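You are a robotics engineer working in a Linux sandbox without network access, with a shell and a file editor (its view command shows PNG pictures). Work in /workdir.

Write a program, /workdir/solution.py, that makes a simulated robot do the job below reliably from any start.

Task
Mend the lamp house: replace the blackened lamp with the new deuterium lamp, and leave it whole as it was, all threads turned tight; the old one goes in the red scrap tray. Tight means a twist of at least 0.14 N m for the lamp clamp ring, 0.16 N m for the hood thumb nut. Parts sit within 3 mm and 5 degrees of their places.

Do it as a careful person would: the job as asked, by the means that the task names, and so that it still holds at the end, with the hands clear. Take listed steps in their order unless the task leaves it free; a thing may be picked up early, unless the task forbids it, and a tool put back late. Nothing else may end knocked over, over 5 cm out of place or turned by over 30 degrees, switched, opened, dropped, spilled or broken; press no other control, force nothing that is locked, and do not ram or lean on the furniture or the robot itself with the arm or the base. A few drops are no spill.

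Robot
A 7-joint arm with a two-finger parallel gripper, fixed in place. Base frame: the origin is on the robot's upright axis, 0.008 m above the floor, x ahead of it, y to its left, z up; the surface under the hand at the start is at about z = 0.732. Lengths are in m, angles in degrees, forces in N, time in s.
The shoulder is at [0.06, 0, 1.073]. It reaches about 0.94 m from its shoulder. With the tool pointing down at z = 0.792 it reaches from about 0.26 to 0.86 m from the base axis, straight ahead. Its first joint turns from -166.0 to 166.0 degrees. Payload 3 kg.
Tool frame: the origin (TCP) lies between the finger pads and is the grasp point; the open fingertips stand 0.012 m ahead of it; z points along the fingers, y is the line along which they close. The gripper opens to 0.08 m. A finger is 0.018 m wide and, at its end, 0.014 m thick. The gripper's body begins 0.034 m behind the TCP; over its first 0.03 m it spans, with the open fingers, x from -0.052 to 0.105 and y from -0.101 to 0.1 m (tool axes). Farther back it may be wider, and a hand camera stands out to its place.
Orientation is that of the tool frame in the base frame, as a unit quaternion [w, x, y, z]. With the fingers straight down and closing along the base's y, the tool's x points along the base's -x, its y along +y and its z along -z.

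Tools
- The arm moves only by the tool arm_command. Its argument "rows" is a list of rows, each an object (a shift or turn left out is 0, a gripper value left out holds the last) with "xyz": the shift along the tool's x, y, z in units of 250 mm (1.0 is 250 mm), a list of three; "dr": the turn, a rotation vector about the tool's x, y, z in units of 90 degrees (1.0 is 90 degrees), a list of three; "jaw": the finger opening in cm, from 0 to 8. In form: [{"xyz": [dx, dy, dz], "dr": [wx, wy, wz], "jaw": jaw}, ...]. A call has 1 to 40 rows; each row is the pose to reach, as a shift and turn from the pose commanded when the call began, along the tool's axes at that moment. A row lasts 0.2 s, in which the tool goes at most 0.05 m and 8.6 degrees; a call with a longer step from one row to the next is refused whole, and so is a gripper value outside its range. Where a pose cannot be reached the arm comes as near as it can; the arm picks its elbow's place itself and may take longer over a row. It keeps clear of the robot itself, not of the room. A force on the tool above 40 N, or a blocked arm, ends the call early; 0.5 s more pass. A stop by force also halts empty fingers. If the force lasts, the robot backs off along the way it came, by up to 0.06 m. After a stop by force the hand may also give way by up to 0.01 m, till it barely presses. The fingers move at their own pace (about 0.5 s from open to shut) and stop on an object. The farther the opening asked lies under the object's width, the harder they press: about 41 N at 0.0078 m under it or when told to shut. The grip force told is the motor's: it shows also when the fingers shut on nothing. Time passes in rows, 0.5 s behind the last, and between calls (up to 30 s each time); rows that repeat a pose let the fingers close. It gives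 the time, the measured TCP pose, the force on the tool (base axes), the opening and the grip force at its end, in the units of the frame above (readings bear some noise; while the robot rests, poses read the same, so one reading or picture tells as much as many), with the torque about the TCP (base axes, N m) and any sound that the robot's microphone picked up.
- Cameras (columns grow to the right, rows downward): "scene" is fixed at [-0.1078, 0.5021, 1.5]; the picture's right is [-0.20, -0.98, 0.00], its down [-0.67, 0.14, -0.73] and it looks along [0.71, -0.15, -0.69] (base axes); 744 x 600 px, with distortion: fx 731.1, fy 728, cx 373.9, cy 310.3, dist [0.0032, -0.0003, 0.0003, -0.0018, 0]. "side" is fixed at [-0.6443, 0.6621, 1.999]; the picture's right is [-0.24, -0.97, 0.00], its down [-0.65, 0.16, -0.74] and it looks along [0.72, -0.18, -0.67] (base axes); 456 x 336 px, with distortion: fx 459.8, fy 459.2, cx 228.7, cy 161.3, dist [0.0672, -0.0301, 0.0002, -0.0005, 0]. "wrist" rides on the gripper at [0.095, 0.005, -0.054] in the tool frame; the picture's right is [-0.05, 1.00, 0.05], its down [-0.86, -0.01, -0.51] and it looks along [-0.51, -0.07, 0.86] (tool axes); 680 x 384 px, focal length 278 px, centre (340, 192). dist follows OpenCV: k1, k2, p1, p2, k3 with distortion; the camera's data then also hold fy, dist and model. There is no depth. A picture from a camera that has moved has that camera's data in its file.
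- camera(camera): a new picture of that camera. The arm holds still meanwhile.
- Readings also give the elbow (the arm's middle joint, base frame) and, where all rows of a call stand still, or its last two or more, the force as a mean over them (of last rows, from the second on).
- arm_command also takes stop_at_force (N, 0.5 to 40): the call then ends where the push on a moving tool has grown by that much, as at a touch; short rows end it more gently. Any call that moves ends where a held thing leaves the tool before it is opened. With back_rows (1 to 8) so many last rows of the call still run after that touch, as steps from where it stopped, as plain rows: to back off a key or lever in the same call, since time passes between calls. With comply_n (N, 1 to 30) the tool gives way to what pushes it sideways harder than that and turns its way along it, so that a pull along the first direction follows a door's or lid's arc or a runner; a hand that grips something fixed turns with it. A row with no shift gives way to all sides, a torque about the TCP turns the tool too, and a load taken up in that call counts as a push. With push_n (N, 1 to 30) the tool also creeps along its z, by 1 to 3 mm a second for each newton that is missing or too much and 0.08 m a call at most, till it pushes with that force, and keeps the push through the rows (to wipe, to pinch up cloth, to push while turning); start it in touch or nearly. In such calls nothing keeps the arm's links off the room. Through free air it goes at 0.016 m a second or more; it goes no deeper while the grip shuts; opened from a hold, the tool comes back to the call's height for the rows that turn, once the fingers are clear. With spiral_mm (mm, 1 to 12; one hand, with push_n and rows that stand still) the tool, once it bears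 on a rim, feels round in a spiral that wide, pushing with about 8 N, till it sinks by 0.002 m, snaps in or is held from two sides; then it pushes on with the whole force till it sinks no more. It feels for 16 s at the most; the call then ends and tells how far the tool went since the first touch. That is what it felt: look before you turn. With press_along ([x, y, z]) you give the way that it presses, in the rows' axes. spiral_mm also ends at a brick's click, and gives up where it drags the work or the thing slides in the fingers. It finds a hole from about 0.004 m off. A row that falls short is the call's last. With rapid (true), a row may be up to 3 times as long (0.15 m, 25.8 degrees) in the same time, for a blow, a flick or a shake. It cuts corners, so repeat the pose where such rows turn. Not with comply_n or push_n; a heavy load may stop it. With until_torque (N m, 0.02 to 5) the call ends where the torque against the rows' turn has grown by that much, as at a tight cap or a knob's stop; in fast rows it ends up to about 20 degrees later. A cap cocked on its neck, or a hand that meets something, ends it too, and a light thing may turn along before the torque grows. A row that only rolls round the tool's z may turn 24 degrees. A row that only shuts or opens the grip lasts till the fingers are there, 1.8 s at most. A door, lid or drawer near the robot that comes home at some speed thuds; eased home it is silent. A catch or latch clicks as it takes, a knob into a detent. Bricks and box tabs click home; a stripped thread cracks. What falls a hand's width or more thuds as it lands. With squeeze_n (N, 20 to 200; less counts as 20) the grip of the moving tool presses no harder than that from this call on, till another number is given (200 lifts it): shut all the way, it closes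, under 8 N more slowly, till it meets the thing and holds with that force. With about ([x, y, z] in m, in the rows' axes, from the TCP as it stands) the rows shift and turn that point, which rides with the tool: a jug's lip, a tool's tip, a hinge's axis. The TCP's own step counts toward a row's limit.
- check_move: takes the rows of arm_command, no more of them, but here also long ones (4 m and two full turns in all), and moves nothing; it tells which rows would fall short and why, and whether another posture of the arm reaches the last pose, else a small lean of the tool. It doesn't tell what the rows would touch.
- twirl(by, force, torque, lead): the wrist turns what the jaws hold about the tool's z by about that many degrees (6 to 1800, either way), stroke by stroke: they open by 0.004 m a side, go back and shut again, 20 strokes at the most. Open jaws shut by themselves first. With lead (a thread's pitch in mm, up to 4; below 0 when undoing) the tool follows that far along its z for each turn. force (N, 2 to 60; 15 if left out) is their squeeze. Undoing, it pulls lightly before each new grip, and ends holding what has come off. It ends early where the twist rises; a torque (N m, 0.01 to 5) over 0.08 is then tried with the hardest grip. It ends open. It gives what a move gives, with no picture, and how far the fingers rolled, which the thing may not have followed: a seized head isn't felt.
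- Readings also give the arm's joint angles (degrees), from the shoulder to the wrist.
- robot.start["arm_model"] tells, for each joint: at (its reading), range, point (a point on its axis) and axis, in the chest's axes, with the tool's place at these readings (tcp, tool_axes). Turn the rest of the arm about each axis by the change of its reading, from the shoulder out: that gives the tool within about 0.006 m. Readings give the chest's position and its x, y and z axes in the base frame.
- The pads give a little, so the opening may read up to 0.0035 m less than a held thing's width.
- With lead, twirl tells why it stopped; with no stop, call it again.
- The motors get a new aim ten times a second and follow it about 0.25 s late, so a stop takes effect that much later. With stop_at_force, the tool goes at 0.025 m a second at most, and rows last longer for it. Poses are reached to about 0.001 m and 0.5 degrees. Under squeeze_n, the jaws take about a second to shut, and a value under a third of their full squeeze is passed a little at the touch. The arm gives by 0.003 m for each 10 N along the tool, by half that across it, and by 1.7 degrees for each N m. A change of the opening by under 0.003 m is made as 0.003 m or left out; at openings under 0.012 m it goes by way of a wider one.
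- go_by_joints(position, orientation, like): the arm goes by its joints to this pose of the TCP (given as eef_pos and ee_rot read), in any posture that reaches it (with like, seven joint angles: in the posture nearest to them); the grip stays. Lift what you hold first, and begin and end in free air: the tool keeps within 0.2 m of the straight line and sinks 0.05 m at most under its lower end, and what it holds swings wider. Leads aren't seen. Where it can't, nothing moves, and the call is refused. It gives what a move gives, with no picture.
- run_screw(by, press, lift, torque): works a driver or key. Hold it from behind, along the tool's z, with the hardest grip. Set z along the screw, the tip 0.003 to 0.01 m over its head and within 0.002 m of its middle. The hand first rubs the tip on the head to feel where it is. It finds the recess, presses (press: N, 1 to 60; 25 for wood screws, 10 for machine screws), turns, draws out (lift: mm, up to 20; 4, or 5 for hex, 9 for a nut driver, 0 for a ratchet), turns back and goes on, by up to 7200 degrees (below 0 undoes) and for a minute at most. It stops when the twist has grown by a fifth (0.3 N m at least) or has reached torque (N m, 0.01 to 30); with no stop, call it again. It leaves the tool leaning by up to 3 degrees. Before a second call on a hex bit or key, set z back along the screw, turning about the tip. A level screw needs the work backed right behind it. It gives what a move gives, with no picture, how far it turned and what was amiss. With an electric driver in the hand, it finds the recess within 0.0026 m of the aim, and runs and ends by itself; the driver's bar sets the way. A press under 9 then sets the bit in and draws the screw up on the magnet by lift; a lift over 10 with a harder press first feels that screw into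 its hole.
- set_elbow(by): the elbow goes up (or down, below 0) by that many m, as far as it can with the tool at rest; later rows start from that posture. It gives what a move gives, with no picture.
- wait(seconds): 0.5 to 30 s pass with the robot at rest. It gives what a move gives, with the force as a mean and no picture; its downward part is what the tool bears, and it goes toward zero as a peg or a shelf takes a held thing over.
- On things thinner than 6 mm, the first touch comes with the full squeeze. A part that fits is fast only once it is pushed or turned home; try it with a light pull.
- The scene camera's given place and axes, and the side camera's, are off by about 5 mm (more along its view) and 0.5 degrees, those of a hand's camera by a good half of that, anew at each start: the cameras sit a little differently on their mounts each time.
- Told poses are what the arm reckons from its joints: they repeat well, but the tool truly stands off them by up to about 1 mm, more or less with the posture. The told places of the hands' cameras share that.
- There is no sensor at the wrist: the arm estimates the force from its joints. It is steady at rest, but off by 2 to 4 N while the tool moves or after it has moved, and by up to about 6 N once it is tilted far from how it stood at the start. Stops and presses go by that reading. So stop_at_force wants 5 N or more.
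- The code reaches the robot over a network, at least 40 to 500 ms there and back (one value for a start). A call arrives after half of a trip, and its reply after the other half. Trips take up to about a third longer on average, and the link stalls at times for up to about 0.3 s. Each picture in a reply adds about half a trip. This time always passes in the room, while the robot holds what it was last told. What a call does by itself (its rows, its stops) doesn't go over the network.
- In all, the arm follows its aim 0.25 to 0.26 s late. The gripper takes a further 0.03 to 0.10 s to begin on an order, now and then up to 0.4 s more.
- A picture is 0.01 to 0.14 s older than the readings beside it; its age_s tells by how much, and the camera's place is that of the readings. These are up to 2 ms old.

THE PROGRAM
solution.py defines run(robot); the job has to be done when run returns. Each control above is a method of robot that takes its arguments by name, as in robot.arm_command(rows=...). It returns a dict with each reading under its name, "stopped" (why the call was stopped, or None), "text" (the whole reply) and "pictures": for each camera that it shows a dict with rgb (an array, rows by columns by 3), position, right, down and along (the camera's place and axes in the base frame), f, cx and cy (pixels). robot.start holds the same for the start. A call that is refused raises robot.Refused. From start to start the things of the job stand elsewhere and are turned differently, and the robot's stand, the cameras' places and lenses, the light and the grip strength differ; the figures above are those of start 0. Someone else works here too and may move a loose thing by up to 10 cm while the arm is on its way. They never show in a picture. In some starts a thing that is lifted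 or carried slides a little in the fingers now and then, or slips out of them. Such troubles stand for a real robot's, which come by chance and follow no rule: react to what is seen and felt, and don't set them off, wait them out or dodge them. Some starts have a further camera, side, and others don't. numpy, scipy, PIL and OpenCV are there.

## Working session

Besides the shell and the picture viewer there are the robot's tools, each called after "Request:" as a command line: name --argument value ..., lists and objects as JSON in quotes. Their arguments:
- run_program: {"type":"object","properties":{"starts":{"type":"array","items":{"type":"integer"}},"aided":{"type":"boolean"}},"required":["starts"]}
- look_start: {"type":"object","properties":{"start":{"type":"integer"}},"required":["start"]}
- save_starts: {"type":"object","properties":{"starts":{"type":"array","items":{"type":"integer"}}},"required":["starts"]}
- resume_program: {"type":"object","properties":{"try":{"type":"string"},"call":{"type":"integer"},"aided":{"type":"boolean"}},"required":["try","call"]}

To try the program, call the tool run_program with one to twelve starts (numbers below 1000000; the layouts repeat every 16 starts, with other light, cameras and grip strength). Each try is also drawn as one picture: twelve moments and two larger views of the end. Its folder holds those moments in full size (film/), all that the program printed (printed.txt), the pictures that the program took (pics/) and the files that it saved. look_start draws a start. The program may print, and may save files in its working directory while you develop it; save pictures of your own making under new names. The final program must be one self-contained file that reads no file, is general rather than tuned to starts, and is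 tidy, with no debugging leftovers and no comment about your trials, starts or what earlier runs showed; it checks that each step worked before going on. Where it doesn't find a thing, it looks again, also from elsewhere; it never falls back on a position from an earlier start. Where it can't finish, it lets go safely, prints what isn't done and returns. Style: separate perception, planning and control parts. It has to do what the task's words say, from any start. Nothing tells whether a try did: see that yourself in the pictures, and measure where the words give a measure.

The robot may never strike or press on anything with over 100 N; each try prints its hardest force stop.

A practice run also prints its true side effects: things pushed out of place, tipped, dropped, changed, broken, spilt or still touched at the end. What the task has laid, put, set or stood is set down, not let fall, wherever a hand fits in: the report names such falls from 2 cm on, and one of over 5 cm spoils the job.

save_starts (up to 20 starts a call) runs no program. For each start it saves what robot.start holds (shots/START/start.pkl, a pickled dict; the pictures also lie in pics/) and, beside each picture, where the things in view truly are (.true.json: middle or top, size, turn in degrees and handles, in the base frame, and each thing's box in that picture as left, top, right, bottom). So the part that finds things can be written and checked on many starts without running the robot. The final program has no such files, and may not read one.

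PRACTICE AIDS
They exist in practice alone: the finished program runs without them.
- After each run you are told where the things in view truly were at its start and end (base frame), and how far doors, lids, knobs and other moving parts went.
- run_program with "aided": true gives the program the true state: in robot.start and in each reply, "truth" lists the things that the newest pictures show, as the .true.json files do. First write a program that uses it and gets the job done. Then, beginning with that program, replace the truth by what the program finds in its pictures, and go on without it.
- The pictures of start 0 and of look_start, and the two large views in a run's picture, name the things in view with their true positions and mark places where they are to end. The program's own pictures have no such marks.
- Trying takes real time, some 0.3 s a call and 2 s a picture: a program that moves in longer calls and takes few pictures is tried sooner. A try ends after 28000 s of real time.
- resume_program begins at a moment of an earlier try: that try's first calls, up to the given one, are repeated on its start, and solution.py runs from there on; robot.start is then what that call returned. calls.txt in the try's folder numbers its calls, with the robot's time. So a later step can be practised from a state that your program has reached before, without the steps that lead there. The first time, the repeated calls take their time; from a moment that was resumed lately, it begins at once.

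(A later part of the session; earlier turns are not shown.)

```bash
cd /workdir && ls && wc -l dev/*.py && ls runs
```

```text
dev
pics
runs
shots
solution.py
start0
    10 dev/build.py
    72 dev/debug.py
    49 dev/dims.py
    13 dev/e1.py
    18 dev/e10.py
    24 dev/e11.py
    29 dev/e2.py
    22 dev/e3.py
    25 dev/e4.py
    22 dev/e5.py
    14 dev/e6.py
    17 dev/e7.py
    17 dev/e8.py
    13 dev/e9.py
    19 dev/hand.py
     6 dev/lib.py
    17 dev/mont.py
   299 dev/p0_head.py
    77 dev/p1_shapes.py
   247 dev/p2_percept.py
   297 dev/p3_search.py
   252 dev/p4_plan.py
   177 dev/p5_control.py
   313 dev/p6_job.py
    18 dev/summ.py
    16 dev/tools.py
    92 dev/xlib.py
    65 dev/ylib.py
  2240 total
003_start0
004_start0
005_start0
006_start0
007_start0
008_start0
009_start0
010_start0
011_start0
012_start0
013_start0
013_start6
014_start6
015_start6
```

```bash
cd /workdir && cat dev/p0_head.py dev/p1_shapes.py dev/p2_percept.py
```

```text
"""Replace the blackened lamp of the lamp house with the new one.

The house is taken apart (thumb nuts, hood, heat shield, clamp ring), the lamps
are changed, and it is put together again in the order of its leaflet.

  perception  fits edge models of the parts to the pictures
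  planning    chooses grasps, parking places and paths that are clear
  control     turns poses into rows for the arm, and works the threads
  job         the steps, each of them checked before the next

Lengths are in m and angles in degrees.
"""
import copy
import itertools
from collections import namedtuple
from functools import cached_property, lru_cache, partial

import cv2
import numpy as np
from scipy.spatial.transform import Rotation

# =============================================================================
# Geometry
# =============================================================================

UP = np.array([0.0, 0.0, 1.0])


def turn(axis, degrees):
    return Rotation.from_euler(axis, degrees, degrees=True).as_matrix()


def from_rotvec(degrees):
    return Rotation.from_rotvec(degrees, degrees=True).as_matrix()


def to_rotvec(matrix):
    return Rotation.from_matrix(matrix).as_rotvec(degrees=True)


def wrap(angle, period=360.0):
    return (angle + period / 2) % period - period / 2


def heading(vector):
    return float(np.degrees(np.arctan2(vector[1], vector[0])))


def length(vector):
    return float(np.linalg.norm(vector))


def at_height(point, z):
    return np.array([point[0], point[1], z])


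def angle_between(a, b):
    return float(np.degrees(np.arccos(np.clip(a @ b, -1, 1))))


class Pose:
    """A rigid placement: the origin p and the axes, as the columns of R."""

    def __init__(self, p=(0.0, 0.0, 0.0), R=np.eye(3)):
        self.p = np.array(p, float)
        self.R = np.array(R, float)

    def __matmul__(self, other):
        return Pose(self.p + self.R @ other.p, self.R @ other.R)

    def inverse(self):
        return Pose(-self.R.T @ self.p, self.R.T)

    def apply(self, points):
        return np.asarray(points) @ self.R.T + self.p

    def local(self, points):
        return (np.asarray(points) - self.p) @ self.R

    def shifted(self, by):
        return Pose(self.p + by, self.R)

    @property
    def yaw(self):
        return heading(self.R[:, 0])

    @property
    def tilt(self):
        return angle_between(self.R[:, 2], UP)


def spread(low, high, spacing):
    """The middles of equal pieces of an interval, about `spacing` apart."""
    n = max(1, int(round((high - low) / spacing)))
    return low + (np.arange(n) + 0.5) * (high - low) / n


def circle(centre, a, b, spacing):
    """Points and tangents of the circle that the radius vectors a and b span."""
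    t = spread(0, 2 * np.pi, min(spacing / length(a), 0.4))[:, None]
    return centre + np.cos(t) * a + np.sin(t) * b, (np.cos(t) * b - np.sin(t) * a) / length(a)


def slab(start, way, low, high):
    """The stretch of the lines start + t * way that lies between two planes."""
    way = np.where(np.abs(way) < 1e-9, 1e-9, way)
    a, b = (low - start) / way, (high - start) / way
    return np.minimum(a, b), np.maximum(a, b)


class Box:
    """A block round the z axis. `weight` tells how far its edges are trusted."""

    def __init__(self, half_x, half_y, z0, z1, weight=1.0, x=0.0, y=0.0, opaque=True):
        self.centre = np.array([x, y, (z0 + z1) / 2])
        self.half = np.array([half_x, half_y, (z1 - z0) / 2])
        self.weight, self.opaque = weight, opaque

    def edges(self, eye, spacing):
        for axis in range(3):
            along = np.eye(3)[axis]
            t = spread(-self.half[axis], self.half[axis], spacing)[:, None]
            for signs in itertools.product((-1, 1), repeat=2):
                yield self.centre + np.insert(signs, axis, 0) * self.half + t * along, along + 0 * t

    def blocks(self, points, eye, grow):
        near, far = slab(points - self.centre, eye - points, -self.half - grow, self.half + grow)
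        return np.maximum(near.max(1), 0) < np.minimum(far.min(1), 1)

    def distance(self, points):
        d = np.abs(points - self.centre) - self.half
        return np.linalg.norm(np.maximum(d, 0), axis=1) + np.minimum(d.max(1), 0)

    def surface(self, spacing):
        ticks = [np.linspace(-h, h, int(2 * h / spacing) + 2) for h in self.half]
        faces = [np.stack(np.meshgrid(*[t[[0, -1]] if i == axis else t for i, t in enumerate(ticks)]), -1)
                 for axis in range(3)]
        return self.centre + np.vstack([face.reshape(-1, 3) for face in faces])


class Cylinder:
    """An upright cylinder. With `dome`, its top is rounded over that height."""

    def __init__(self, radius, z0, z1, weight=1.0, x=0.0, dome=0.0, opaque=True):
        self.radius, self.z0, self.z1, self.dome = radius, z0, z1, dome
        self.foot = np.array([x, 0.0, 0.0])
        self.weight, self.opaque = weight, opaque

    def edges(self, eye, spacing):
        r, shoulder = self.radius, self.z1 - self.dome
        for z in (self.z0,) if self.dome else (self.z0, self.z1):
            yield circle(self.foot + z * UP, np.array([r, 0, 0]), np.array([0, r, 0]), spacing)
        sight = eye - self.foot
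        opening = np.arccos(min(1.0, r / max(length(sight[:2]), 1e-6)))
        z = spread(self.z0, shoulder, spacing)[:, None]
        if opening > 0:
            for angle in np.arctan2(sight[1], sight[0]) + np.array([-opening, opening]):
                yield self.foot + r * np.array([np.cos(angle), np.sin(angle), 0]) + z * UP, UP + 0 * z
        if self.dome:
            squash = np.array([1.0, 1.0, self.dome / r])
            sight = (sight - shoulder * UP) / squash
            share = min(0.9, r * r / (sight @ sight))
            a, b = np.linalg.svd(sight[None])[2][1:] * r * np.sqrt(1 - share)
            points, tangents = circle(sight * share, a, b, spacing)
            upper = points[:, 2] > 0
            yield self.foot + shoulder * UP + points[upper] * squash, tangents[upper] * squash

    def blocks(self, points, eye, grow):
        start, way = points - self.foot, eye - points
        a = np.sum(way[:, :2] ** 2, 1) + 1e-12
        b = np.sum(start[:, :2] * way[:, :2], 1)
        root = np.sqrt(np.maximum(b * b - a * (np.sum(start[:, :2] ** 2, 1) - (self.radius + grow) ** 2), 0))
        near, far = slab(start[:, 2], way[:, 2], self.z0 - grow, self.z1 - self.dome + grow)
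        return np.maximum(np.maximum(near, (-b - root) / a), 0) < np.minimum(np.minimum(far, (root - b) / a), 1)

    def distance(self, points):
        d = np.stack([np.linalg.norm((points - self.foot)[:, :2], axis=1) - self.radius,
                      np.maximum(self.z0 - points[:, 2], points[:, 2] - self.z1)], 1)
        return np.linalg.norm(np.maximum(d, 0), axis=1) + np.minimum(d.max(1), 0)

    def surface(self, spacing):
        shoulder = self.z1 - self.dome
        rings = [(self.radius, z) for z in np.linspace(self.z0, shoulder, int((shoulder - self.z0) / spacing) + 2)]
        rings += [(r, shoulder + self.dome * np.sqrt(1 - (r / self.radius) ** 2))
                  for r in spread(0, self.radius, spacing)]
        return np.vstack([circle(self.foot + z * UP, np.array([r, 0, 0]), np.array([0, r, 0]), spacing)[0]
                          for r, z in rings])


class Hole:
    """The rim of a hole in a face that looks along `normal`."""

    def __init__(self, radius, centre, normal=UP, weight=1.0):
        self.centre, self.normal, self.weight = np.array(centre, float), np.array(normal, float), weight
        self.span = np.linalg.svd(self.normal[None])[2][1:] * radius

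    def edges(self, eye, spacing):
        sight = eye - self.centre
        if sight @ self.normal > 0.25 * length(sight):
            yield circle(self.centre, *self.span, spacing)


class Shape:
    """The solids and holes of a thing at its nominal size, z up from its foot.

    It looks the same after a turn by `period` about z (0: after any turn).
    `rests` are the turns into the other postures in which it can lie, and
    `colour` is its hue, the spread of that, and its least saturation.
    """

    def __init__(self, solids, holes=(), period=0, rests=(), colour=None, spacing=0.003, grain=0.005):
        self.solids, self.holes, self.spacing = list(solids), list(holes), spacing
        self.period, self.rests, self.colour = period, list(rests), colour
        self.cloud = np.vstack([solid.surface(grain) for solid in solids])
        self.bounds = self.cloud.min(0), self.cloud.max(0)
        self.height = self.cloud[:, 2].max()
        self.radius = np.linalg.norm(self.cloud[:, :2], axis=1).max()

    def edges(self, eye):
        pieces = [(points, tangents, np.full(len(points), part.weight))
                  for part in self.solids + self.holes if part.weight
                  for points, tangents in part.edges(eye, self.spacing)]
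        return [np.concatenate(column) for column in zip(*pieces)]

    def blocks(self, points, eye, grow):
        hidden = np.zeros(len(points), bool)
        for solid in self.solids:
            if solid.opaque or grow > 0:
                hidden |= solid.blocks(points, eye, grow)
        return hidden

    def distance(self, points):
        return np.min([solid.distance(points) for solid in self.solids], axis=0)


class Thing:
    """A shape at a place in the room."""

    def __init__(self, name, shape, pose, scale=1.0):
        self.name, self.shape, self.pose, self.scale = name, shape, pose, scale

    def at(self, pose):
        other = copy.copy(self)
        other.pose = pose
        return other

    def resting(self, R, place):
        """Turned to R, with its middle over `place` and its lowest point at that height."""
        turned = self.at(Pose(R=R))
        return self.at(Pose(place - at_height(turned.middle, turned.bottom), R))

    def postures(self, place, step=15):
        """All the ways in which it can stand or lie there."""
        turns = [turn("z", yaw) for yaw in np.arange(0, self.shape.period or 1, step)]
        turns += [turn("z", yaw) @ R for R in self.shape.rests
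                  for yaw in np.arange(0, 360 if abs(R[2, 2]) < 0.99 else self.shape.period or 1, step)]
        return [self.resting(R, place) for R in turns]

    def nominal(self, points):
        return self.pose.local(points) / self.scale

    @property
    def height(self):
        return self.shape.height * self.scale

    @property
    def radius(self):
        return self.shape.radius * self.scale

    @property
    def middle(self):
        return self.pose.apply(UP * self.height / 2)

    @property
    def cloud(self):
        return self.pose.apply(self.shape.cloud * self.scale)

    @property
    def bottom(self):
        return self.cloud[:, 2].min()

    @property
    def top(self):
        return self.cloud[:, 2].max()

    def blocks(self, points, eye, grow):
        return self.shape.blocks(self.nominal(points), self.nominal(eye), grow)

    def distance(self, points):
        return self.shape.distance(self.nominal(points)) * self.scale

    def outline(self, eye):
        """Points, tangents and weights of the edges that it does not hide itself."""
        eye = self.nominal(eye)
        points, tangents, weights = self.shape.edges(eye)
        seen = ~self.shape.blocks(points, eye, -0.0002)
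        return self.pose.apply(points[seen] * self.scale), tangents[seen] @ self.pose.R.T, weights[seen]


# =============================================================================
# The things and the hand, at their nominal sizes
# =============================================================================

STUD_X, STUD_TOP = 0.0524, 0.115
BASE_TOP, PLATE_TOP, SOCKET_TOP, HOOD_TOP = 0.0248, 0.0309, 0.0465, 0.1096
TRAY_FLOOR = 0.004
LEAFLET_LEAN = 30
TABLE_ABOUT = 0.74
SURFACES = {"base": PLATE_TOP, "hood": HOOD_TOP - BASE_TOP, "tray": TRAY_FLOOR, "holder": 0.017}

ON_SIDE, UPSIDE_DOWN = turn("y", 90), turn("y", 180)

BASE = Shape([Box(0.0831, 0.050, 0, BASE_TOP, weight=0.4), Box(0.0624, 0.0315, BASE_TOP, PLATE_TOP),
              Cylinder(0.0238, PLATE_TOP, 0.0359), Cylinder(0.0176, 0.0359, SOCKET_TOP),
              *[Cylinder(0.0028, PLATE_TOP, STUD_TOP, x=x) for x in (-STUD_X, STUD_X)]],
             [Hole(0.0124, (0, 0, SOCKET_TOP))], period=180)
HOOD = Shape([Box(0.0679, 0.0368, 0, 0.0848), Box(0.0148, 0.0083, 0.0848, 0.105, weight=0.5)],
             [Hole(0.0039, (x, 0, 0.0848)) for x in (-STUD_X, STUD_X)], period=180, rests=[turn("x", 90), ON_SIDE])
NUT = Shape([Cylinder(0.0117, 0, 0.0166)], [Hole(0.003, (0, 0, 0.0166)), Hole(0.003, (0, 0, 0), -UP)],
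            rests=[ON_SIDE], spacing=0.0015)
SHIELD = Shape([Cylinder(0.0275, 0, 0.0703)],
               [Hole(0.0075, (0, 0, 0.0703)), Hole(0.0255, (0, 0, 0), -UP),
                *[Hole(0.0056, turn("z", a) @ (0.0272, 0, 0.0433), turn("z", a)[:, 0]) for a in (0, 90, 180, 270)]],
               period=90, rests=[ON_SIDE, UPSIDE_DOWN])
RING = Shape([Cylinder(0.0224, 0, 0.0185)], [Hole(0.0144, (0, 0, 0.0185)), Hole(0.0185, (0, 0, 0), -UP)],
             rests=[ON_SIDE, UPSIDE_DOWN], colour=(42, 25, 0.3), spacing=0.002)
NEW_LAMP, OLD_LAMP = (Shape([Cylinder(0.0102, 0, 0.012), Cylinder(0.0169, 0.012, 0.015),
                             Cylinder(0.0135, 0.015, 0.0634, dome=0.009, opaque=dark)],
                            rests=[turn("y", 95)], spacing=0.002) for dark in (False, True))
CLOSED_HOUSE = Shape([Box(0.0831, 0.050, 0, BASE_TOP), Box(0.0679, 0.0368, BASE_TOP, HOOD_TOP),
                      Box(0.0148, 0.0083, HOOD_TOP, 0.130, weight=0.5),
                      *[Cylinder(0.0117, HOOD_TOP, 0.127, weight=0.5, x=x) for x in (-STUD_X, STUD_X)]], period=180)
LEAFLET = Shape([Box(0.227, 0.001, 0, 0.329)], spacing=0.008, grain=0.012)
HOLDER = Shape([Box(0.034, 0.034, 0, 0.023)], [Hole(0.011, (0, 0, 0.023))], period=90, colour=(210, 30, 0.48))
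TRAY = Shape([Box(0.057, 0.042, 0, TRAY_FLOOR, weight=0.2),
              *[Box(0.058, 0.001, TRAY_FLOOR, 0.029, y=y) for y in (-0.046, 0.046)],
              *[Box(0.001, 0.043, TRAY_FLOOR, 0.029, x=x) for x in (-0.061, 0.061)]], period=180, colour=(0, 22, 0.5))

# How each part is handled: where its foot sits in the house, how far above its
# foot it is gripped and how hard, from what lean it settles when it is let go,
# and its thread: the pitch, the height where it begins, and the twist of "tight".
Part = namedtuple("Part", "shape seat grip squeeze settles thread", defaults=[None])
Thread = namedtuple("Thread", "pitch top tight")
PARTS = {
    "left nut": Part(NUT, (-STUD_X, 0, HOOD_TOP), 0.015, 42, 25, Thread(0.001, STUD_TOP, 0.16)),
    "right nut": Part(NUT, (STUD_X, 0, HOOD_TOP), 0.015, 42, 25, Thread(0.001, STUD_TOP, 0.16)),
    "hood": Part(HOOD, (0, 0, BASE_TOP), 0.099, 42, 12),
    "heat shield": Part(SHIELD, (0, 0, PLATE_TOP), 0.060, 30, 15),
    "clamp ring": Part(RING, (0, 0, 0.0415), 0.0215, 28, 25, Thread(0.0015, SOCKET_TOP, 0.14)),
    "old lamp": Part(OLD_LAMP, (0, 0, 0.0354), 0.046, 20, 6),
    "new lamp": Part(NEW_LAMP, (0, 0, 0.0354), 0.046, 20, 6),
}

SHOULDER = np.array([0.06, 0.0, 1.073])


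@lru_cache(maxsize=None)
def hand_shape(gap_mm):
    """The gripper with its camera and the wrist behind it, in the tool frame."""
    inner = gap_mm / 2000
    fingers = [Box(half_x, thick / 2, z0, z1, y=side * (inner + thick / 2)) for side in (-1, 1)
               for half_x, thick, z0, z1 in ((0.009, 0.015, -0.008, 0.012), (0.011, 0.028, -0.034, -0.008))]
    return Shape([*fingers, Box(0.019, 0.101, -0.055, -0.034), Box(0.032, 0.104, -0.105, -0.055),
                  Box(0.013, 0.018, -0.09, -0.045, x=-0.04), Box(0.021, 0.03, -0.085, -0.04, x=0.089),
                  Box(0.04, 0.015, -0.13, -0.07, x=0.06), Cylinder(0.05, -0.30, -0.105)], grain=0.03)


def hand_at(tool, gap):
    return Thing("hand", hand_shape(round(gap * 1000)), tool)


def fingers_at(tool, gap):
    """The part of the hand that its own camera sees."""
    return Thing("hand", Shape(hand_at(tool, gap).shape.solids[:4], grain=0.03), tool)


# =============================================================================
# Perception
# =============================================================================

MOUNT_ERROR = np.array([0.003, 0.003, 0.003, 0.3, 0.3, 0.3])
SEEN = 0.55

# Freedoms of a fit: standard deviations of the three shifts and the three turns.
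FIXED = (0, 0, 0, 0, 0, 0)
SLIDING = (0.01, 0.01, 0, 0, 0, 10)
LEVEL = (0.01, 0.01, 0.004, 0, 0, 10)
LOOSE = (0.01, 0.01, 0.004, 4, 4, 10)
BETWEEN_FINGERS = (0.003, 0.0003, 0.002, 0.3, 4, 0.5)

Edges = namedtuple("Edges", "points pixels normals weights share")


class View:
    """A picture with its camera. `hand` is the gripper as it stood then."""

    BINS = 8

    def __init__(self, picture, hand=None):
        self.rgb = np.asarray(picture["rgb"], np.uint8)
        self.size = np.array(self.rgb.shape[1::-1])
        self.focal = np.array([picture["f"], picture.get("fy", picture["f"])], float)
        self.centre = np.array([picture["cx"], picture["cy"]], float) - 0.5
        self.dist = np.array(picture["dist"], float) if picture.get("dist") is not None else np.zeros(5)
        axes = np.array([picture["right"], picture["down"], picture["along"]], float).T
        self.told = Pose(picture["position"], Rotation.from_matrix(axes).as_matrix())
        self.pose = self.told
        self.hand = hand
        self._responses = {}

    def mount(self, error):
        """Correct the camera's place by a shift and a turn in its own axes."""
        self.pose = self.told @ Pose(error[:3], from_rotvec(error[3:]))
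        return self

    def project(self, points):
        local = self.pose.local(points)
        xy = np.clip(local[..., :2] / np.maximum(local[..., 2:], 1e-3), -3, 3)
        if self.dist.any():
            k1, k2, p1, p2, k3 = self.dist
            x, y = xy[..., 0], xy[..., 1]
            r2 = np.minimum(x * x + y * y, 1.0)
            radial = 1 + r2 * (k1 + r2 * (k2 + r2 * k3))
            xy = np.stack([x * radial + 2 * p1 * x * y + p2 * (r2 + 2 * x * x),
                           y * radial + 2 * p2 * x * y + p1 * (r2 + 2 * y * y)], -1)
        return xy * self.focal + self.centre

    def on_plane(self, pixels, z):
        """Where the rays through these pixels meet the level plane at height z."""
        xy = ((np.asarray(pixels, float) - self.centre) / self.focal).reshape(-1, 1, 2)
        xy = cv2.undistortPoints(xy, np.eye(3), self.dist)[:, 0]
        rays = np.column_stack([xy, np.ones(len(xy))]) @ self.pose.R.T
        return self.pose.p + rays * (z - self.pose.p[2]) / np.minimum(rays[:, 2:], -1e-3)

    def shows(self, pixels, border=3):
        return np.all((pixels >= border) & (pixels <= self.size - 1 - border), axis=-1)

    def pixel_size(self, point):
        return max(self.pose.local(point)[2], 0.02) / self.focal[0]

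    @staticmethod
    def sample(image, pixels):
        pixels = pixels.astype(np.float32)
        return cv2.remap(image, pixels[..., 0], pixels[..., 1], cv2.INTER_LINEAR, borderMode=cv2.BORDER_REPLICATE)

    @cached_property
    def smooth(self):
        return cv2.GaussianBlur(self.rgb.astype(np.float32), (0, 0), 0.7)

    @cached_property
    def hsv(self):
        return cv2.cvtColor(cv2.GaussianBlur(self.smooth, (0, 0), 0.8) / 255, cv2.COLOR_RGB2HSV)

    def coloured(self, colour):
        hue, leeway, saturation = colour
        return (np.abs(wrap(self.hsv[..., 0] - hue)) < leeway) & (self.hsv[..., 1] > saturation)

    @cached_property
    def dark(self):
        """A mask of the wide dark areas, such as the bare table."""
        grey = self.smooth.mean(2).astype(np.uint8)
        mask = cv2.threshold(grey, 0, 1, cv2.THRESH_BINARY_INV | cv2.THRESH_OTSU)[1]
        return cv2.morphologyEx(mask, cv2.MORPH_OPEN, np.ones((13, 13), np.uint8)) > 0

    @cached_property
    def tensor(self):
        """Per pixel: the colour gradient's xx, xy and yy, and the slope of a faint edge there."""
        gx = cv2.Sobel(self.smooth, cv2.CV_32F, 1, 0, scale=1 / 8)
        gy = cv2.Sobel(self.smooth, cv2.CV_32F, 0, 1, scale=1 / 8)
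        xx, xy, yy = (gx * gx).mean(2), (gx * gy).mean(2), (gy * gy).mean(2)
        grain = np.sqrt(np.percentile(xx + yy, 35))
        return np.dstack([xx, xy, yy, 0.8 * grain + 0.012 * self.smooth.mean(2) + 0.2]).astype(np.float32)

    @cached_property
    def sharp(self):
        """A mask of the pixels on clear edges."""
        xx, _, yy, faint = np.moveaxis(self.tensor, -1, 0)
        return np.sqrt(xx + yy) > 2.5 * faint

    @staticmethod
    def slopes(tensor, nx, ny):
        """The slope across an edge with this normal, and how edge-like it is (0 to 1)."""
        xx, xy, yy, faint = np.moveaxis(tensor, -1, 0)
        across = np.maximum(xx * nx * nx + 2 * xy * nx * ny + yy * ny * ny, 0)
        excess = np.maximum(np.sqrt(across) - 1.5 * np.sqrt(np.maximum(xx + yy - across, 0)), 0) / faint
        return np.sqrt(across), excess ** 2 / (1 + excess ** 2)

    def profiles(self, edges, offsets):
        pixels = edges.pixels[:, None] + offsets[None, :, None] * edges.normals[:, None]
        return self.slopes(self.sample(self.tensor, pixels), edges.normals[:, :1], edges.normals[:, 1:])

    def responses(self, reach):
        """For each direction: how edge-like the picture is within `reach` pixels."""
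        if reach not in self._responses:
            calm = cv2.GaussianBlur(self.tensor, (0, 0), 0.8)
            self._responses[reach] = np.array([
                cv2.blur(grown(self.slopes(calm, np.cos(a), np.sin(a))[1], reach), (3, 3))
                for a in np.arange(self.BINS) * np.pi / self.BINS])
        return self._responses[reach]

    def edges(self, thing, others=None):
        """The thing's edges in this picture. With `others`, only those that are in plain view."""
        points, tangents, weights = thing.outline(self.pose.p)
        pixels = self.project(points)
        along = self.project(points + 1e-4 * tangents) - pixels
        stretch = np.linalg.norm(along, axis=1) + 1e-9
        normals = along[:, ::-1] * [-1, 1] / stretch[:, None]
        weights = weights * np.minimum(stretch * self.pixel_size(thing.middle) / 1e-4, 1)
        seen = np.ones(len(points), bool)
        if others is not None:
            seen = self.shows(pixels)
            nearer = points + 0.015 * (self.pose.p - points)
            for other in others:
                if other.name != thing.name:
                    seen &= ~other.blocks(nearer, self.pose.p, 0.0008)
            if self.hand is not None:
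                seen &= ~self.hand.blocks(points, self.pose.p, 0.001)
        return Edges(points[seen], pixels[seen], normals[seen], weights[seen],
                     weights[seen].sum() / (weights.sum() + 1e-9))

    def cover(self, things, grow=3):
        """A mask of the pixels that these things take up."""
        mask = np.zeros(self.rgb.shape[:2], np.uint8)
        for thing in things:
            for solid in thing.shape.solids:
                points = thing.pose.apply(solid.surface(0.02) * thing.scale)
                points = points[self.pose.local(points)[:, 2] > 0.01]
                if len(points):
                    cv2.fillConvexPoly(mask, cv2.convexHull(np.round(self.project(points)).astype(np.int32)), 1)
        return grown(mask, grow) > 0

    def lines(self, things, grow=2):
        """A mask of the pixels on the edges of these things."""
        mask = np.zeros(self.rgb.shape[:2], np.uint8)
        for thing in things:
            x, y = np.round(self.edges(thing, things).pixels).astype(int).T
            mask[y, x] = 1
        return grown(mask, grow) > 0


def grown(image, pixels):
    return cv2.dilate(image.astype(np.float32), np.ones((2 * pixels + 1, 2 * pixels + 1), np.uint8))


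def match(view, thing, others):
    """How well the picture bears out the thing's edges and colour, from 0 to 1."""
    edges = view.edges(thing, others)
    if len(edges.points) < 8:
        return 0.0
    found = view.profiles(edges, np.linspace(-1, 1, 5))[1].max(1)
    score = np.average(found, weights=edges.weights + 1e-9) * min(1, edges.share / 0.3)
    if thing.shape.colour:
        score *= min(1, view.coloured(thing.shape.colour)[view.cover([thing], 0)].mean() / 0.1)
    return float(score)


def nearest_edges(view, edges, reach):
    """Along each normal: the offset in pixels of the likeliest edge, and its strength."""
    step = 0.5
    offsets = np.arange(-reach, reach + step / 2, step)
    slope, strength = view.profiles(edges, offsets)
    slope = cv2.GaussianBlur(slope, (5, 1), 0.9)
    peak = np.zeros(slope.shape, bool)
    peak[:, 1:-1] = (slope[:, 1:-1] >= slope[:, :-2]) & (slope[:, 1:-1] > slope[:, 2:])
    merit = peak * strength * np.sqrt(slope) * np.exp(-0.5 * (offsets / (0.6 * reach)) ** 2)
    best = np.clip(merit.argmax(1), 1, len(offsets) - 2)
    rows = np.arange(len(best))
    before, top, after = slope[rows, best - 1], slope[rows, best], slope[rows, best + 1]
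    between = np.clip(0.5 * (after - before) / np.maximum(2 * top - before - after, 1e-6), -1, 1)
    return offsets[best] + step * between, (peak * strength)[rows, best]


def fit(views, things, freedoms, others=(), reaches=(5, 4, 3, 2, 2), axes=np.eye(3), scale=0.0, mount=None):
    """Move the things until their edges lie on those in the pictures.

    A freedom gives how far a thing may shift along and turn about `axes` (six
    standard deviations; 0 holds it). `scale` does that for their common size.
    With `mount`, the hand camera's mounting error is fitted too, and returned.
    """
    sigma = np.concatenate([*freedoms, [scale], MOUNT_ERROR if mount is not None else np.zeros(6)])
    total = np.zeros(len(sigma))
    if mount is not None:
        total[-6:] = mount / MOUNT_ERROR
    degree = np.pi / 180
    for reach in reaches:
        rows, offsets, weights = [], [], []
        for view, (k, thing) in itertools.product(views, enumerate(things)):
            edges = view.edges(thing, [*things, *others])
            if len(edges.points) < 6:
                continue
            offset, strength = nearest_edges(view, edges, reach)
            pull = np.stack([np.sum((view.project(edges.points + 1e-5 * e) - edges.pixels) * edges.normals, 1)
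                             for e in np.eye(3)], 1) / 1e-5
            row = np.zeros((len(offset), len(sigma)))
            row[:, 6 * k:6 * k + 3] = pull @ axes
            row[:, 6 * k + 3:6 * k + 6] = np.cross(edges.points - thing.middle, pull) @ axes * degree
            row[:, -7] = np.sum((edges.points - thing.pose.p) * pull, 1)
            row[:, -6:-3] = -pull @ view.pose.R
            row[:, -3:] = -np.cross(edges.points - view.pose.p, pull) @ view.pose.R * degree
            rows.append(row * sigma)
            offsets.append(offset)
            weights.append(strength * edges.weights)
        if not rows:
            break
        rows, offsets, weights = np.vstack(rows), np.concatenate(offsets), np.concatenate(weights)
        change = np.zeros(len(sigma))
        for tolerance in reach * np.array([1.0, 0.5, 0.3, 0.25]):
            trust = weights / (1 + ((offsets - rows @ change) / tolerance) ** 2)
            change = np.linalg.solve(rows.T @ (rows * trust[:, None]) + np.eye(len(sigma)),
                                     rows.T @ (trust * offsets) - total)
        total += change
        change *= sigma
        for k, thing in enumerate(things):
            shift, spin = axes @ change[6 * k:6 * k + 3], from_rotvec(axes @ change[6 * k + 3:6 * k + 6])
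            thing.pose = Pose(thing.middle + shift + spin @ (thing.pose.p - thing.middle), spin @ thing.pose.R)
            thing.scale *= 1 + change[-7]
        if mount is not None:
            mount = total[-6:] * MOUNT_ERROR
            for view in views:
                view.mount(mount)
    return mount
```

```bash
cd /workdir && cat dev/p3_search.py
```

```text
def best_fit(views, guesses, freedom, others, **options):
    """Fit each guess; the best match, and the thing that has it."""
    fits = []
    for guess in guesses:
        thing = guess.at(guess.pose)
        fit(views, [thing], [freedom], others, **options)
        fits.append((np.mean([match(view, thing, others) for view in views]), thing))
    return max(fits, key=lambda find: find[0], default=(0.0, None))


def lattice(half, step):
    """Level shifts on a square grid."""
    ticks = np.arange(-int(half / step), int(half / step) + 1) * step
    return np.array([(x, y, 0.0) for x in ticks for y in ticks])


def scan(view, thing, half, reach, hidden=None, others=None):
    """Slide the thing over a level square: its best score there, and the thing at that place."""
    edges = view.edges(thing, others)
    if len(edges.points) < 8:
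        return 0.0, thing
    some = np.linspace(0, len(edges.points) - 1, min(len(edges.points), 90)).astype(int)
    normals, weights = edges.normals[some], edges.weights[some]
    bins = np.round(np.arctan2(normals[:, 1], normals[:, 0]) / np.pi * View.BINS).astype(int) % View.BINS
    shifts = lattice(half, max(1.5 * reach * view.pixel_size(thing.middle), half / 16))
    pixels = np.round(view.project(edges.points[some] + shifts[:, None])).astype(int)
    x, y = np.moveaxis(np.clip(pixels, 0, view.size - 1), -1, 0)
    seen = weights * (view.shows(pixels) if hidden is None else view.shows(pixels) & ~hidden[y, x])
    scores = np.sum(view.responses(reach)[bins, y, x] * seen, 1) / np.maximum(seen.sum(1), 0.6 * weights.sum())
    return scores.max(), thing.at(thing.pose.shifted(shifts[scores.argmax()]))


def search(view, thing, places, cell, hidden=None, count=8):
    """The likeliest postures of the thing in the squares round these places, grouped by where they are."""
    finds = []
    for place, guess in itertools.product(places, thing.postures(np.zeros(3))):
        guess = guess.at(guess.pose.shifted(place))
        reach = int(np.clip(0.1 * thing.radius / view.pixel_size(guess.middle), 1, 3))
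        finds.append(scan(view, guess, 0.6 * cell, reach, hidden))
    groups = []
    for _, found in sorted(finds, key=lambda find: -find[0])[:20 * count]:
        group = next((group for group in groups if length(group[0].middle - found.middle) < 0.025), None)
        if group is None:
            groups.append([found])
        elif len(group) < 5:
            group.append(found)
    return groups[:count]


def outreach(point):
    return length((point - SHOULDER)[:2])


def busy_places(view, mask, level, height, cell):
    """The middles of the squares of a level surface over which the mask shows something."""
    pixels = np.argwhere(mask)[::2, ::-1]
    if not len(pixels):
        return []
    cells, counts = np.unique(np.round(view.on_plane(pixels, level + height)[:, :2] / cell), axis=0, return_counts=True)
    places = [at_height(middle, level) for middle in cells[counts > 5] * cell]
    return [place for place in places if 0.22 < outreach(place) < 1.0]


def patches(view, mask, thing, level):
    """The patches of the mask that are neither too small nor too large to be the thing."""
    _, labels, stats, middles = cv2.connectedComponentsWithStats(grown(mask, 1).astype(np.uint8))
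    sizes = stats[:, 2:4].max(1) * [view.pixel_size(point) for point in view.on_plane(middles, level)]
    across = np.hypot(2 * thing.radius, thing.height)
    return mask & ((0.25 * across < sizes) & (sizes < 2 * across + 0.05))[labels]


def clutter(view, thing, hidden):
    """How much there is round the thing's outline that nothing explains, from 0 to 1."""
    band = view.cover([thing], 9) & ~view.cover([thing], 3) & ~hidden
    return min(1.0, 2 * np.sum(view.sharp & band) / (band.sum() + 1))


class Sight:
    """What is known of the room, kept up to date from pictures."""

    def __init__(self, robot, arm):
        self.robot, self.arm = robot, arm
        self.mounts = {"wrist": np.zeros(6), "scene": np.zeros(6)}
        self.level = TABLE_ABOUT
        self.table = np.zeros((0, 3))
        self.things = {}
        self.lost = {}

    def picture(self, camera="wrist"):
        reply = self.robot.camera(camera=camera)
        hand = (fingers_at if camera == "wrist" else hand_at)(self.arm.pose, self.arm.gap)
        return View(reply["pictures"][camera], hand).mount(self.mounts[camera])

    # What is where

    def note(self, thing):
        self.lost.pop(thing.name, None)
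        self.things[thing.name] = thing

    def lose(self, thing):
        self.things.pop(thing.name, None)
        self.lost[thing.name] = thing

    def others(self, thing):
        """Everything that may hide this thing."""
        carried = [self.arm.load] if self.arm.held else []
        return [other for other in [*self.things.values(), *carried] if other.name != thing.name]

    def seated(self, name):
        """The part as it sits in the house."""
        base = self.things["base"]
        return Thing(name, PARTS[name].shape, base.pose @ Pose(np.multiply(PARTS[name].seat, base.scale)), base.scale)

    def in_house(self, thing):
        """Whether this is a part at its seat, or somewhere on its thread."""
        if thing.name not in PARTS:
            return False
        off = thing.pose.p - self.seated(thing.name).pose.p
        return length(off[:2]) < 0.003 and thing.pose.tilt < 6 and off[2] < (0.008 if PARTS[thing.name].thread else 0.003)

    # The house and the room

    def find_house(self, view):
        """The closed house as this picture shows it, or None."""
        house = Thing("base", CLOSED_HOUSE, Pose())
        places = busy_places(view, ~view.dark & (grown(view.dark, 25) > 0), self.level, house.height / 2, 0.12)
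        guesses = itertools.chain(*search(view, house, places, 0.12, count=4))
        score, house = best_fit([view], guesses, LEVEL, (), reaches=(7, 6, 5, 4, 3, 2), scale=0.03)
        if score < 0.7:
            return None
        facing = house.pose.R[:, 1] @ (house.pose.p - SHOULDER) > 0
        return house if facing else house.at(house.pose @ Pose(R=turn("z", 180)))

    def find_leaflet(self, view):
        """Look for the leaflet that stands behind the house."""
        house = [thing for thing in self.things.values() if thing.name != "leaflet"]
        behind = self.things["base"].pose @ Pose((0, 0.18, 0))
        guesses = [Thing("leaflet", LEAFLET, behind @ Pose(R=turn("z", yaw) @ turn("x", -LEAFLET_LEAN)), size)
                   for yaw in range(-45, 46, 5) for size in np.arange(0.8, 1.11, 0.05)]
        hidden = view.cover([*house, view.hand])
        finds = sorted((scan(view, guess, 0.15, 4, hidden) for guess in guesses), key=lambda find: -find[0])
        score, leaflet = best_fit([view], [thing for _, thing in finds[:8]], SLIDING, house,
                                  reaches=(10, 8, 6, 4, 3, 2), scale=0.05)
        if score > SEEN:
            self.note(leaflet)

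    def measure_house(self, views, house):
        """Fit the house and the hand camera's mounting to views from all round; the match of the parts."""
        _, house = best_fit(views[:1], [scan(views[0], house, 0.04, 3)[1]], LEVEL, (), reaches=(8, 6, 5, 4, 3, 2))
        mount = fit(views, [house], [LEVEL], reaches=(16, 14, 12, 10, 8, 6, 4), scale=0.02, mount=self.mounts["wrist"])
        self.note(Thing("base", BASE, house.pose, house.scale))
        outside = [self.things["base"], *map(self.seated, ("hood", "left nut", "right nut"))]
        self.mounts["wrist"] = fit(views, outside, [LEVEL] * 4, reaches=(6, 5, 4, 3, 2, 2), scale=0.01, mount=mount)
        base, hood, left, right = outside
        self.level = hood.pose.p[2] - BASE_TOP * base.scale
        base.pose = Pose(at_height((left.pose.p + right.pose.p) / 2, self.level),
                         turn("z", heading(right.pose.p - left.pose.p)))
        for part in [hood, left, right, *map(self.seated, ("heat shield", "clamp ring", "old lamp"))]:
            self.note(part)
        return min(np.mean([match(view, part, outside) for view in views]) for part in outside[1:])

    def correct_height(self, rise):
        """Everything is higher by this much than the hand camera made it: so is that camera."""
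        self.mounts["wrist"][:3] += self.picture().pose.R.T @ (rise * UP)
        self.level += rise
        for thing in self.things.values():
            thing.pose = thing.pose.shifted(rise * UP)

    def align_scene(self, view):
        """Correct the fixed camera's place by the house."""
        base = self.things["base"]
        house = Thing("base", CLOSED_HOUSE, base.pose, base.scale)
        score, shown = best_fit([view], [scan(view, house, 0.04, 3)[1]], SLIDING, ())
        if score > 0.7:
            self.mounts["scene"][:3] += view.pose.R.T @ (house.pose.p - shown.pose.p)
            view.mount(self.mounts["scene"])
        return score > 0.7

    def map_table(self, views):
        """Keep the points round the house at which some picture shows the table."""
        points = self.things["base"].pose.p + lattice(0.6, 0.02)
        bare = np.zeros(len(points), bool)
        for view in views:
            pixels = np.round(view.project(points)).astype(int)
            shown = view.shows(pixels)
            bare[shown] |= (view.dark | view.cover(self.things.values(), 8))[pixels[shown, 1], pixels[shown, 0]]
        self.table = points[bare]

    # Loose things

    def finds(self, view, thing, near=None, on=None):
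        """Where this picture may show the thing, on the table or `on` another: scores and things, the best first."""
        others = self.others(thing)
        level = on.pose.p[2] + SURFACES[on.name] * on.scale if on else self.level
        hidden = view.cover([view.hand, *(other for other in others if other is not on)])
        if on:
            hidden |= view.lines([on])
        clue = (view.coloured(thing.shape.colour) if thing.shape.colour else view.sharp) & (grown(hidden, 3) == 0)
        cell = max(0.04, 1.2 * thing.radius)
        places = busy_places(view, patches(view, clue, thing, level), level, thing.height / 3, cell)
        places = [place for place in places
                  if (near is None or length((place - near)[:2]) < cell + 0.02)
                  and (on.distance([place])[0] < cell if on else self.on_table(view, place))]
        finds = []
        for group in search(view, thing, places, cell, hidden, count=5):
            score, found = best_fit([view], group, SLIDING, others, reaches=(4, 3, 2, 2),
                                    scale=0.0 if thing.name in PARTS else 0.03)
            if not on or on.distance([at_height(found.middle, level)])[0] < 0.007:
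                finds.append((score * (1 - clutter(view, found, hidden)), found))
        return sorted((find for find in finds if find[0] > 0.45), key=lambda find: -find[0])

    @staticmethod
    def on_table(view, place):
        """Whether the picture shows the dark table top round this place."""
        pixels = np.clip(np.round(view.project(place + lattice(0.06, 0.02))).astype(int), 0, view.size - 1)
        return view.dark[pixels[:, 1], pixels[:, 0]].mean() > 0.1

    def track(self, view, thing, freedom=SLIDING):
        """The thing as this picture shows it near its known place, or None."""
        others = self.others(thing)
        score, found = best_fit([view], [thing, scan(view, thing, 0.02, 2, others=others)[1]], freedom, others)
        return found if score > SEEN else None

    def spot(self, view, thing):
        """The loose thing, if this picture shows it at or near its known place."""
        found = self.track(view, thing)
        if found and clutter(view, found, view.cover([view.hand, *self.others(thing)])) < 0.5:
            return found
        return None

    def refresh(self, view):
        """Note where the loose things in plain view are, should they have been moved."""
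        for thing in list(self.things.values()):
            if thing.name in ("base", "leaflet") or self.in_house(thing) or view.pixel_size(thing.middle) > 0.0012:
                continue
            others = self.others(thing)
            if view.edges(thing, others).share > 0.7 and match(view, thing, others) < SEEN:
                found = self.spot(view, thing) or next((t for score, t in self.finds(view, thing) if score > 0.65), None)
                if found:
                    self.note(found)

    def check(self, view, name):
        """Note where the picture shows this thing and the held part; if it doesn't, the thing is lost."""
        if self.arm.held:
            self.arm.held = self.in_fingers(view, self.arm.held) or self.arm.held
        thing = self.things[name]
        if name == "base" or self.in_house(thing):
            self.follow_house(view)
            thing = self.things[name]
            if name != "base" and best_fit([view], [thing], LEVEL, self.others(thing))[0] < 0.45:
                self.lose(thing)
        elif found := self.spot(view, thing):
            self.note(found)
        else:
            self.lose(thing)

    def follow_house(self, view):
        """If the house has been moved, move it and all that sits in it."""
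        hood = self.things.get("hood")
        body = hood if hood and self.in_house(hood) else self.things["base"]
        house = [thing for thing in self.things.values() if thing.name == "base" or self.in_house(thing)]
        found = self.track(view, body)
        if found and np.abs(found.cloud - body.cloud).max() > 0.002:
            motion = found.pose @ body.pose.inverse()
            for thing in house:
                self.note(thing.at(motion @ thing.pose))

    def guesses(self, view, thing):
        """Where to look closer for a lost thing: in its seat, on the table, and on what stands there."""
        if thing.name in PARTS and length((thing.middle - self.seated(thing.name).middle)[:2]) < 0.03:
            score, found = best_fit([view], [self.seated(thing.name)], LEVEL, self.others(thing))
            if score > SEEN:
                yield found
        for on in [None, *(other for other in self.others(thing) if other.name in SURFACES)]:
            yield from [found for _, found in self.finds(view, thing, on=on)[:2]]

    def identify(self, views, guess):
        """The thing as these close views show it near the guessed place, or None."""
        others = self.others(guess)
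        guesses = [guess, *(found for view in views for _, found in self.finds(view, guess, near=guess.middle)[:3])]
        score, found = best_fit(views, guesses, SLIDING, others)
        if score < 0.7:
            score, found = best_fit(views, guesses, LOOSE, others, reaches=(9, 7, 5, 4, 3, 2, 2))
        return found if score > SEEN else None

    def in_fingers(self, view, held):
        """The held part as the picture shows it in the tool frame, or None."""
        tool = self.arm.pose
        slides = [Pose((x, 0, z), turn("y", angle)) for x, z, angle in
                  itertools.product((0, -0.004, 0.004), (0, 0.004), (0, -10, 10))]
        guesses = [held.at(tool @ slide @ held.pose) for slide in slides]
        kept = best_fit([view], guesses[:1], BETWEEN_FINGERS, self.others(held), axes=tool.R)
        slid = best_fit([view], guesses[1:], BETWEEN_FINGERS, self.others(held), axes=tool.R, reaches=(9, 7, 5, 3, 2, 2))
        score, found = slid if slid[0] > kept[0] + 0.05 else kept
        return found.at(tool.inverse() @ found.pose) if score > SEEN else None
```

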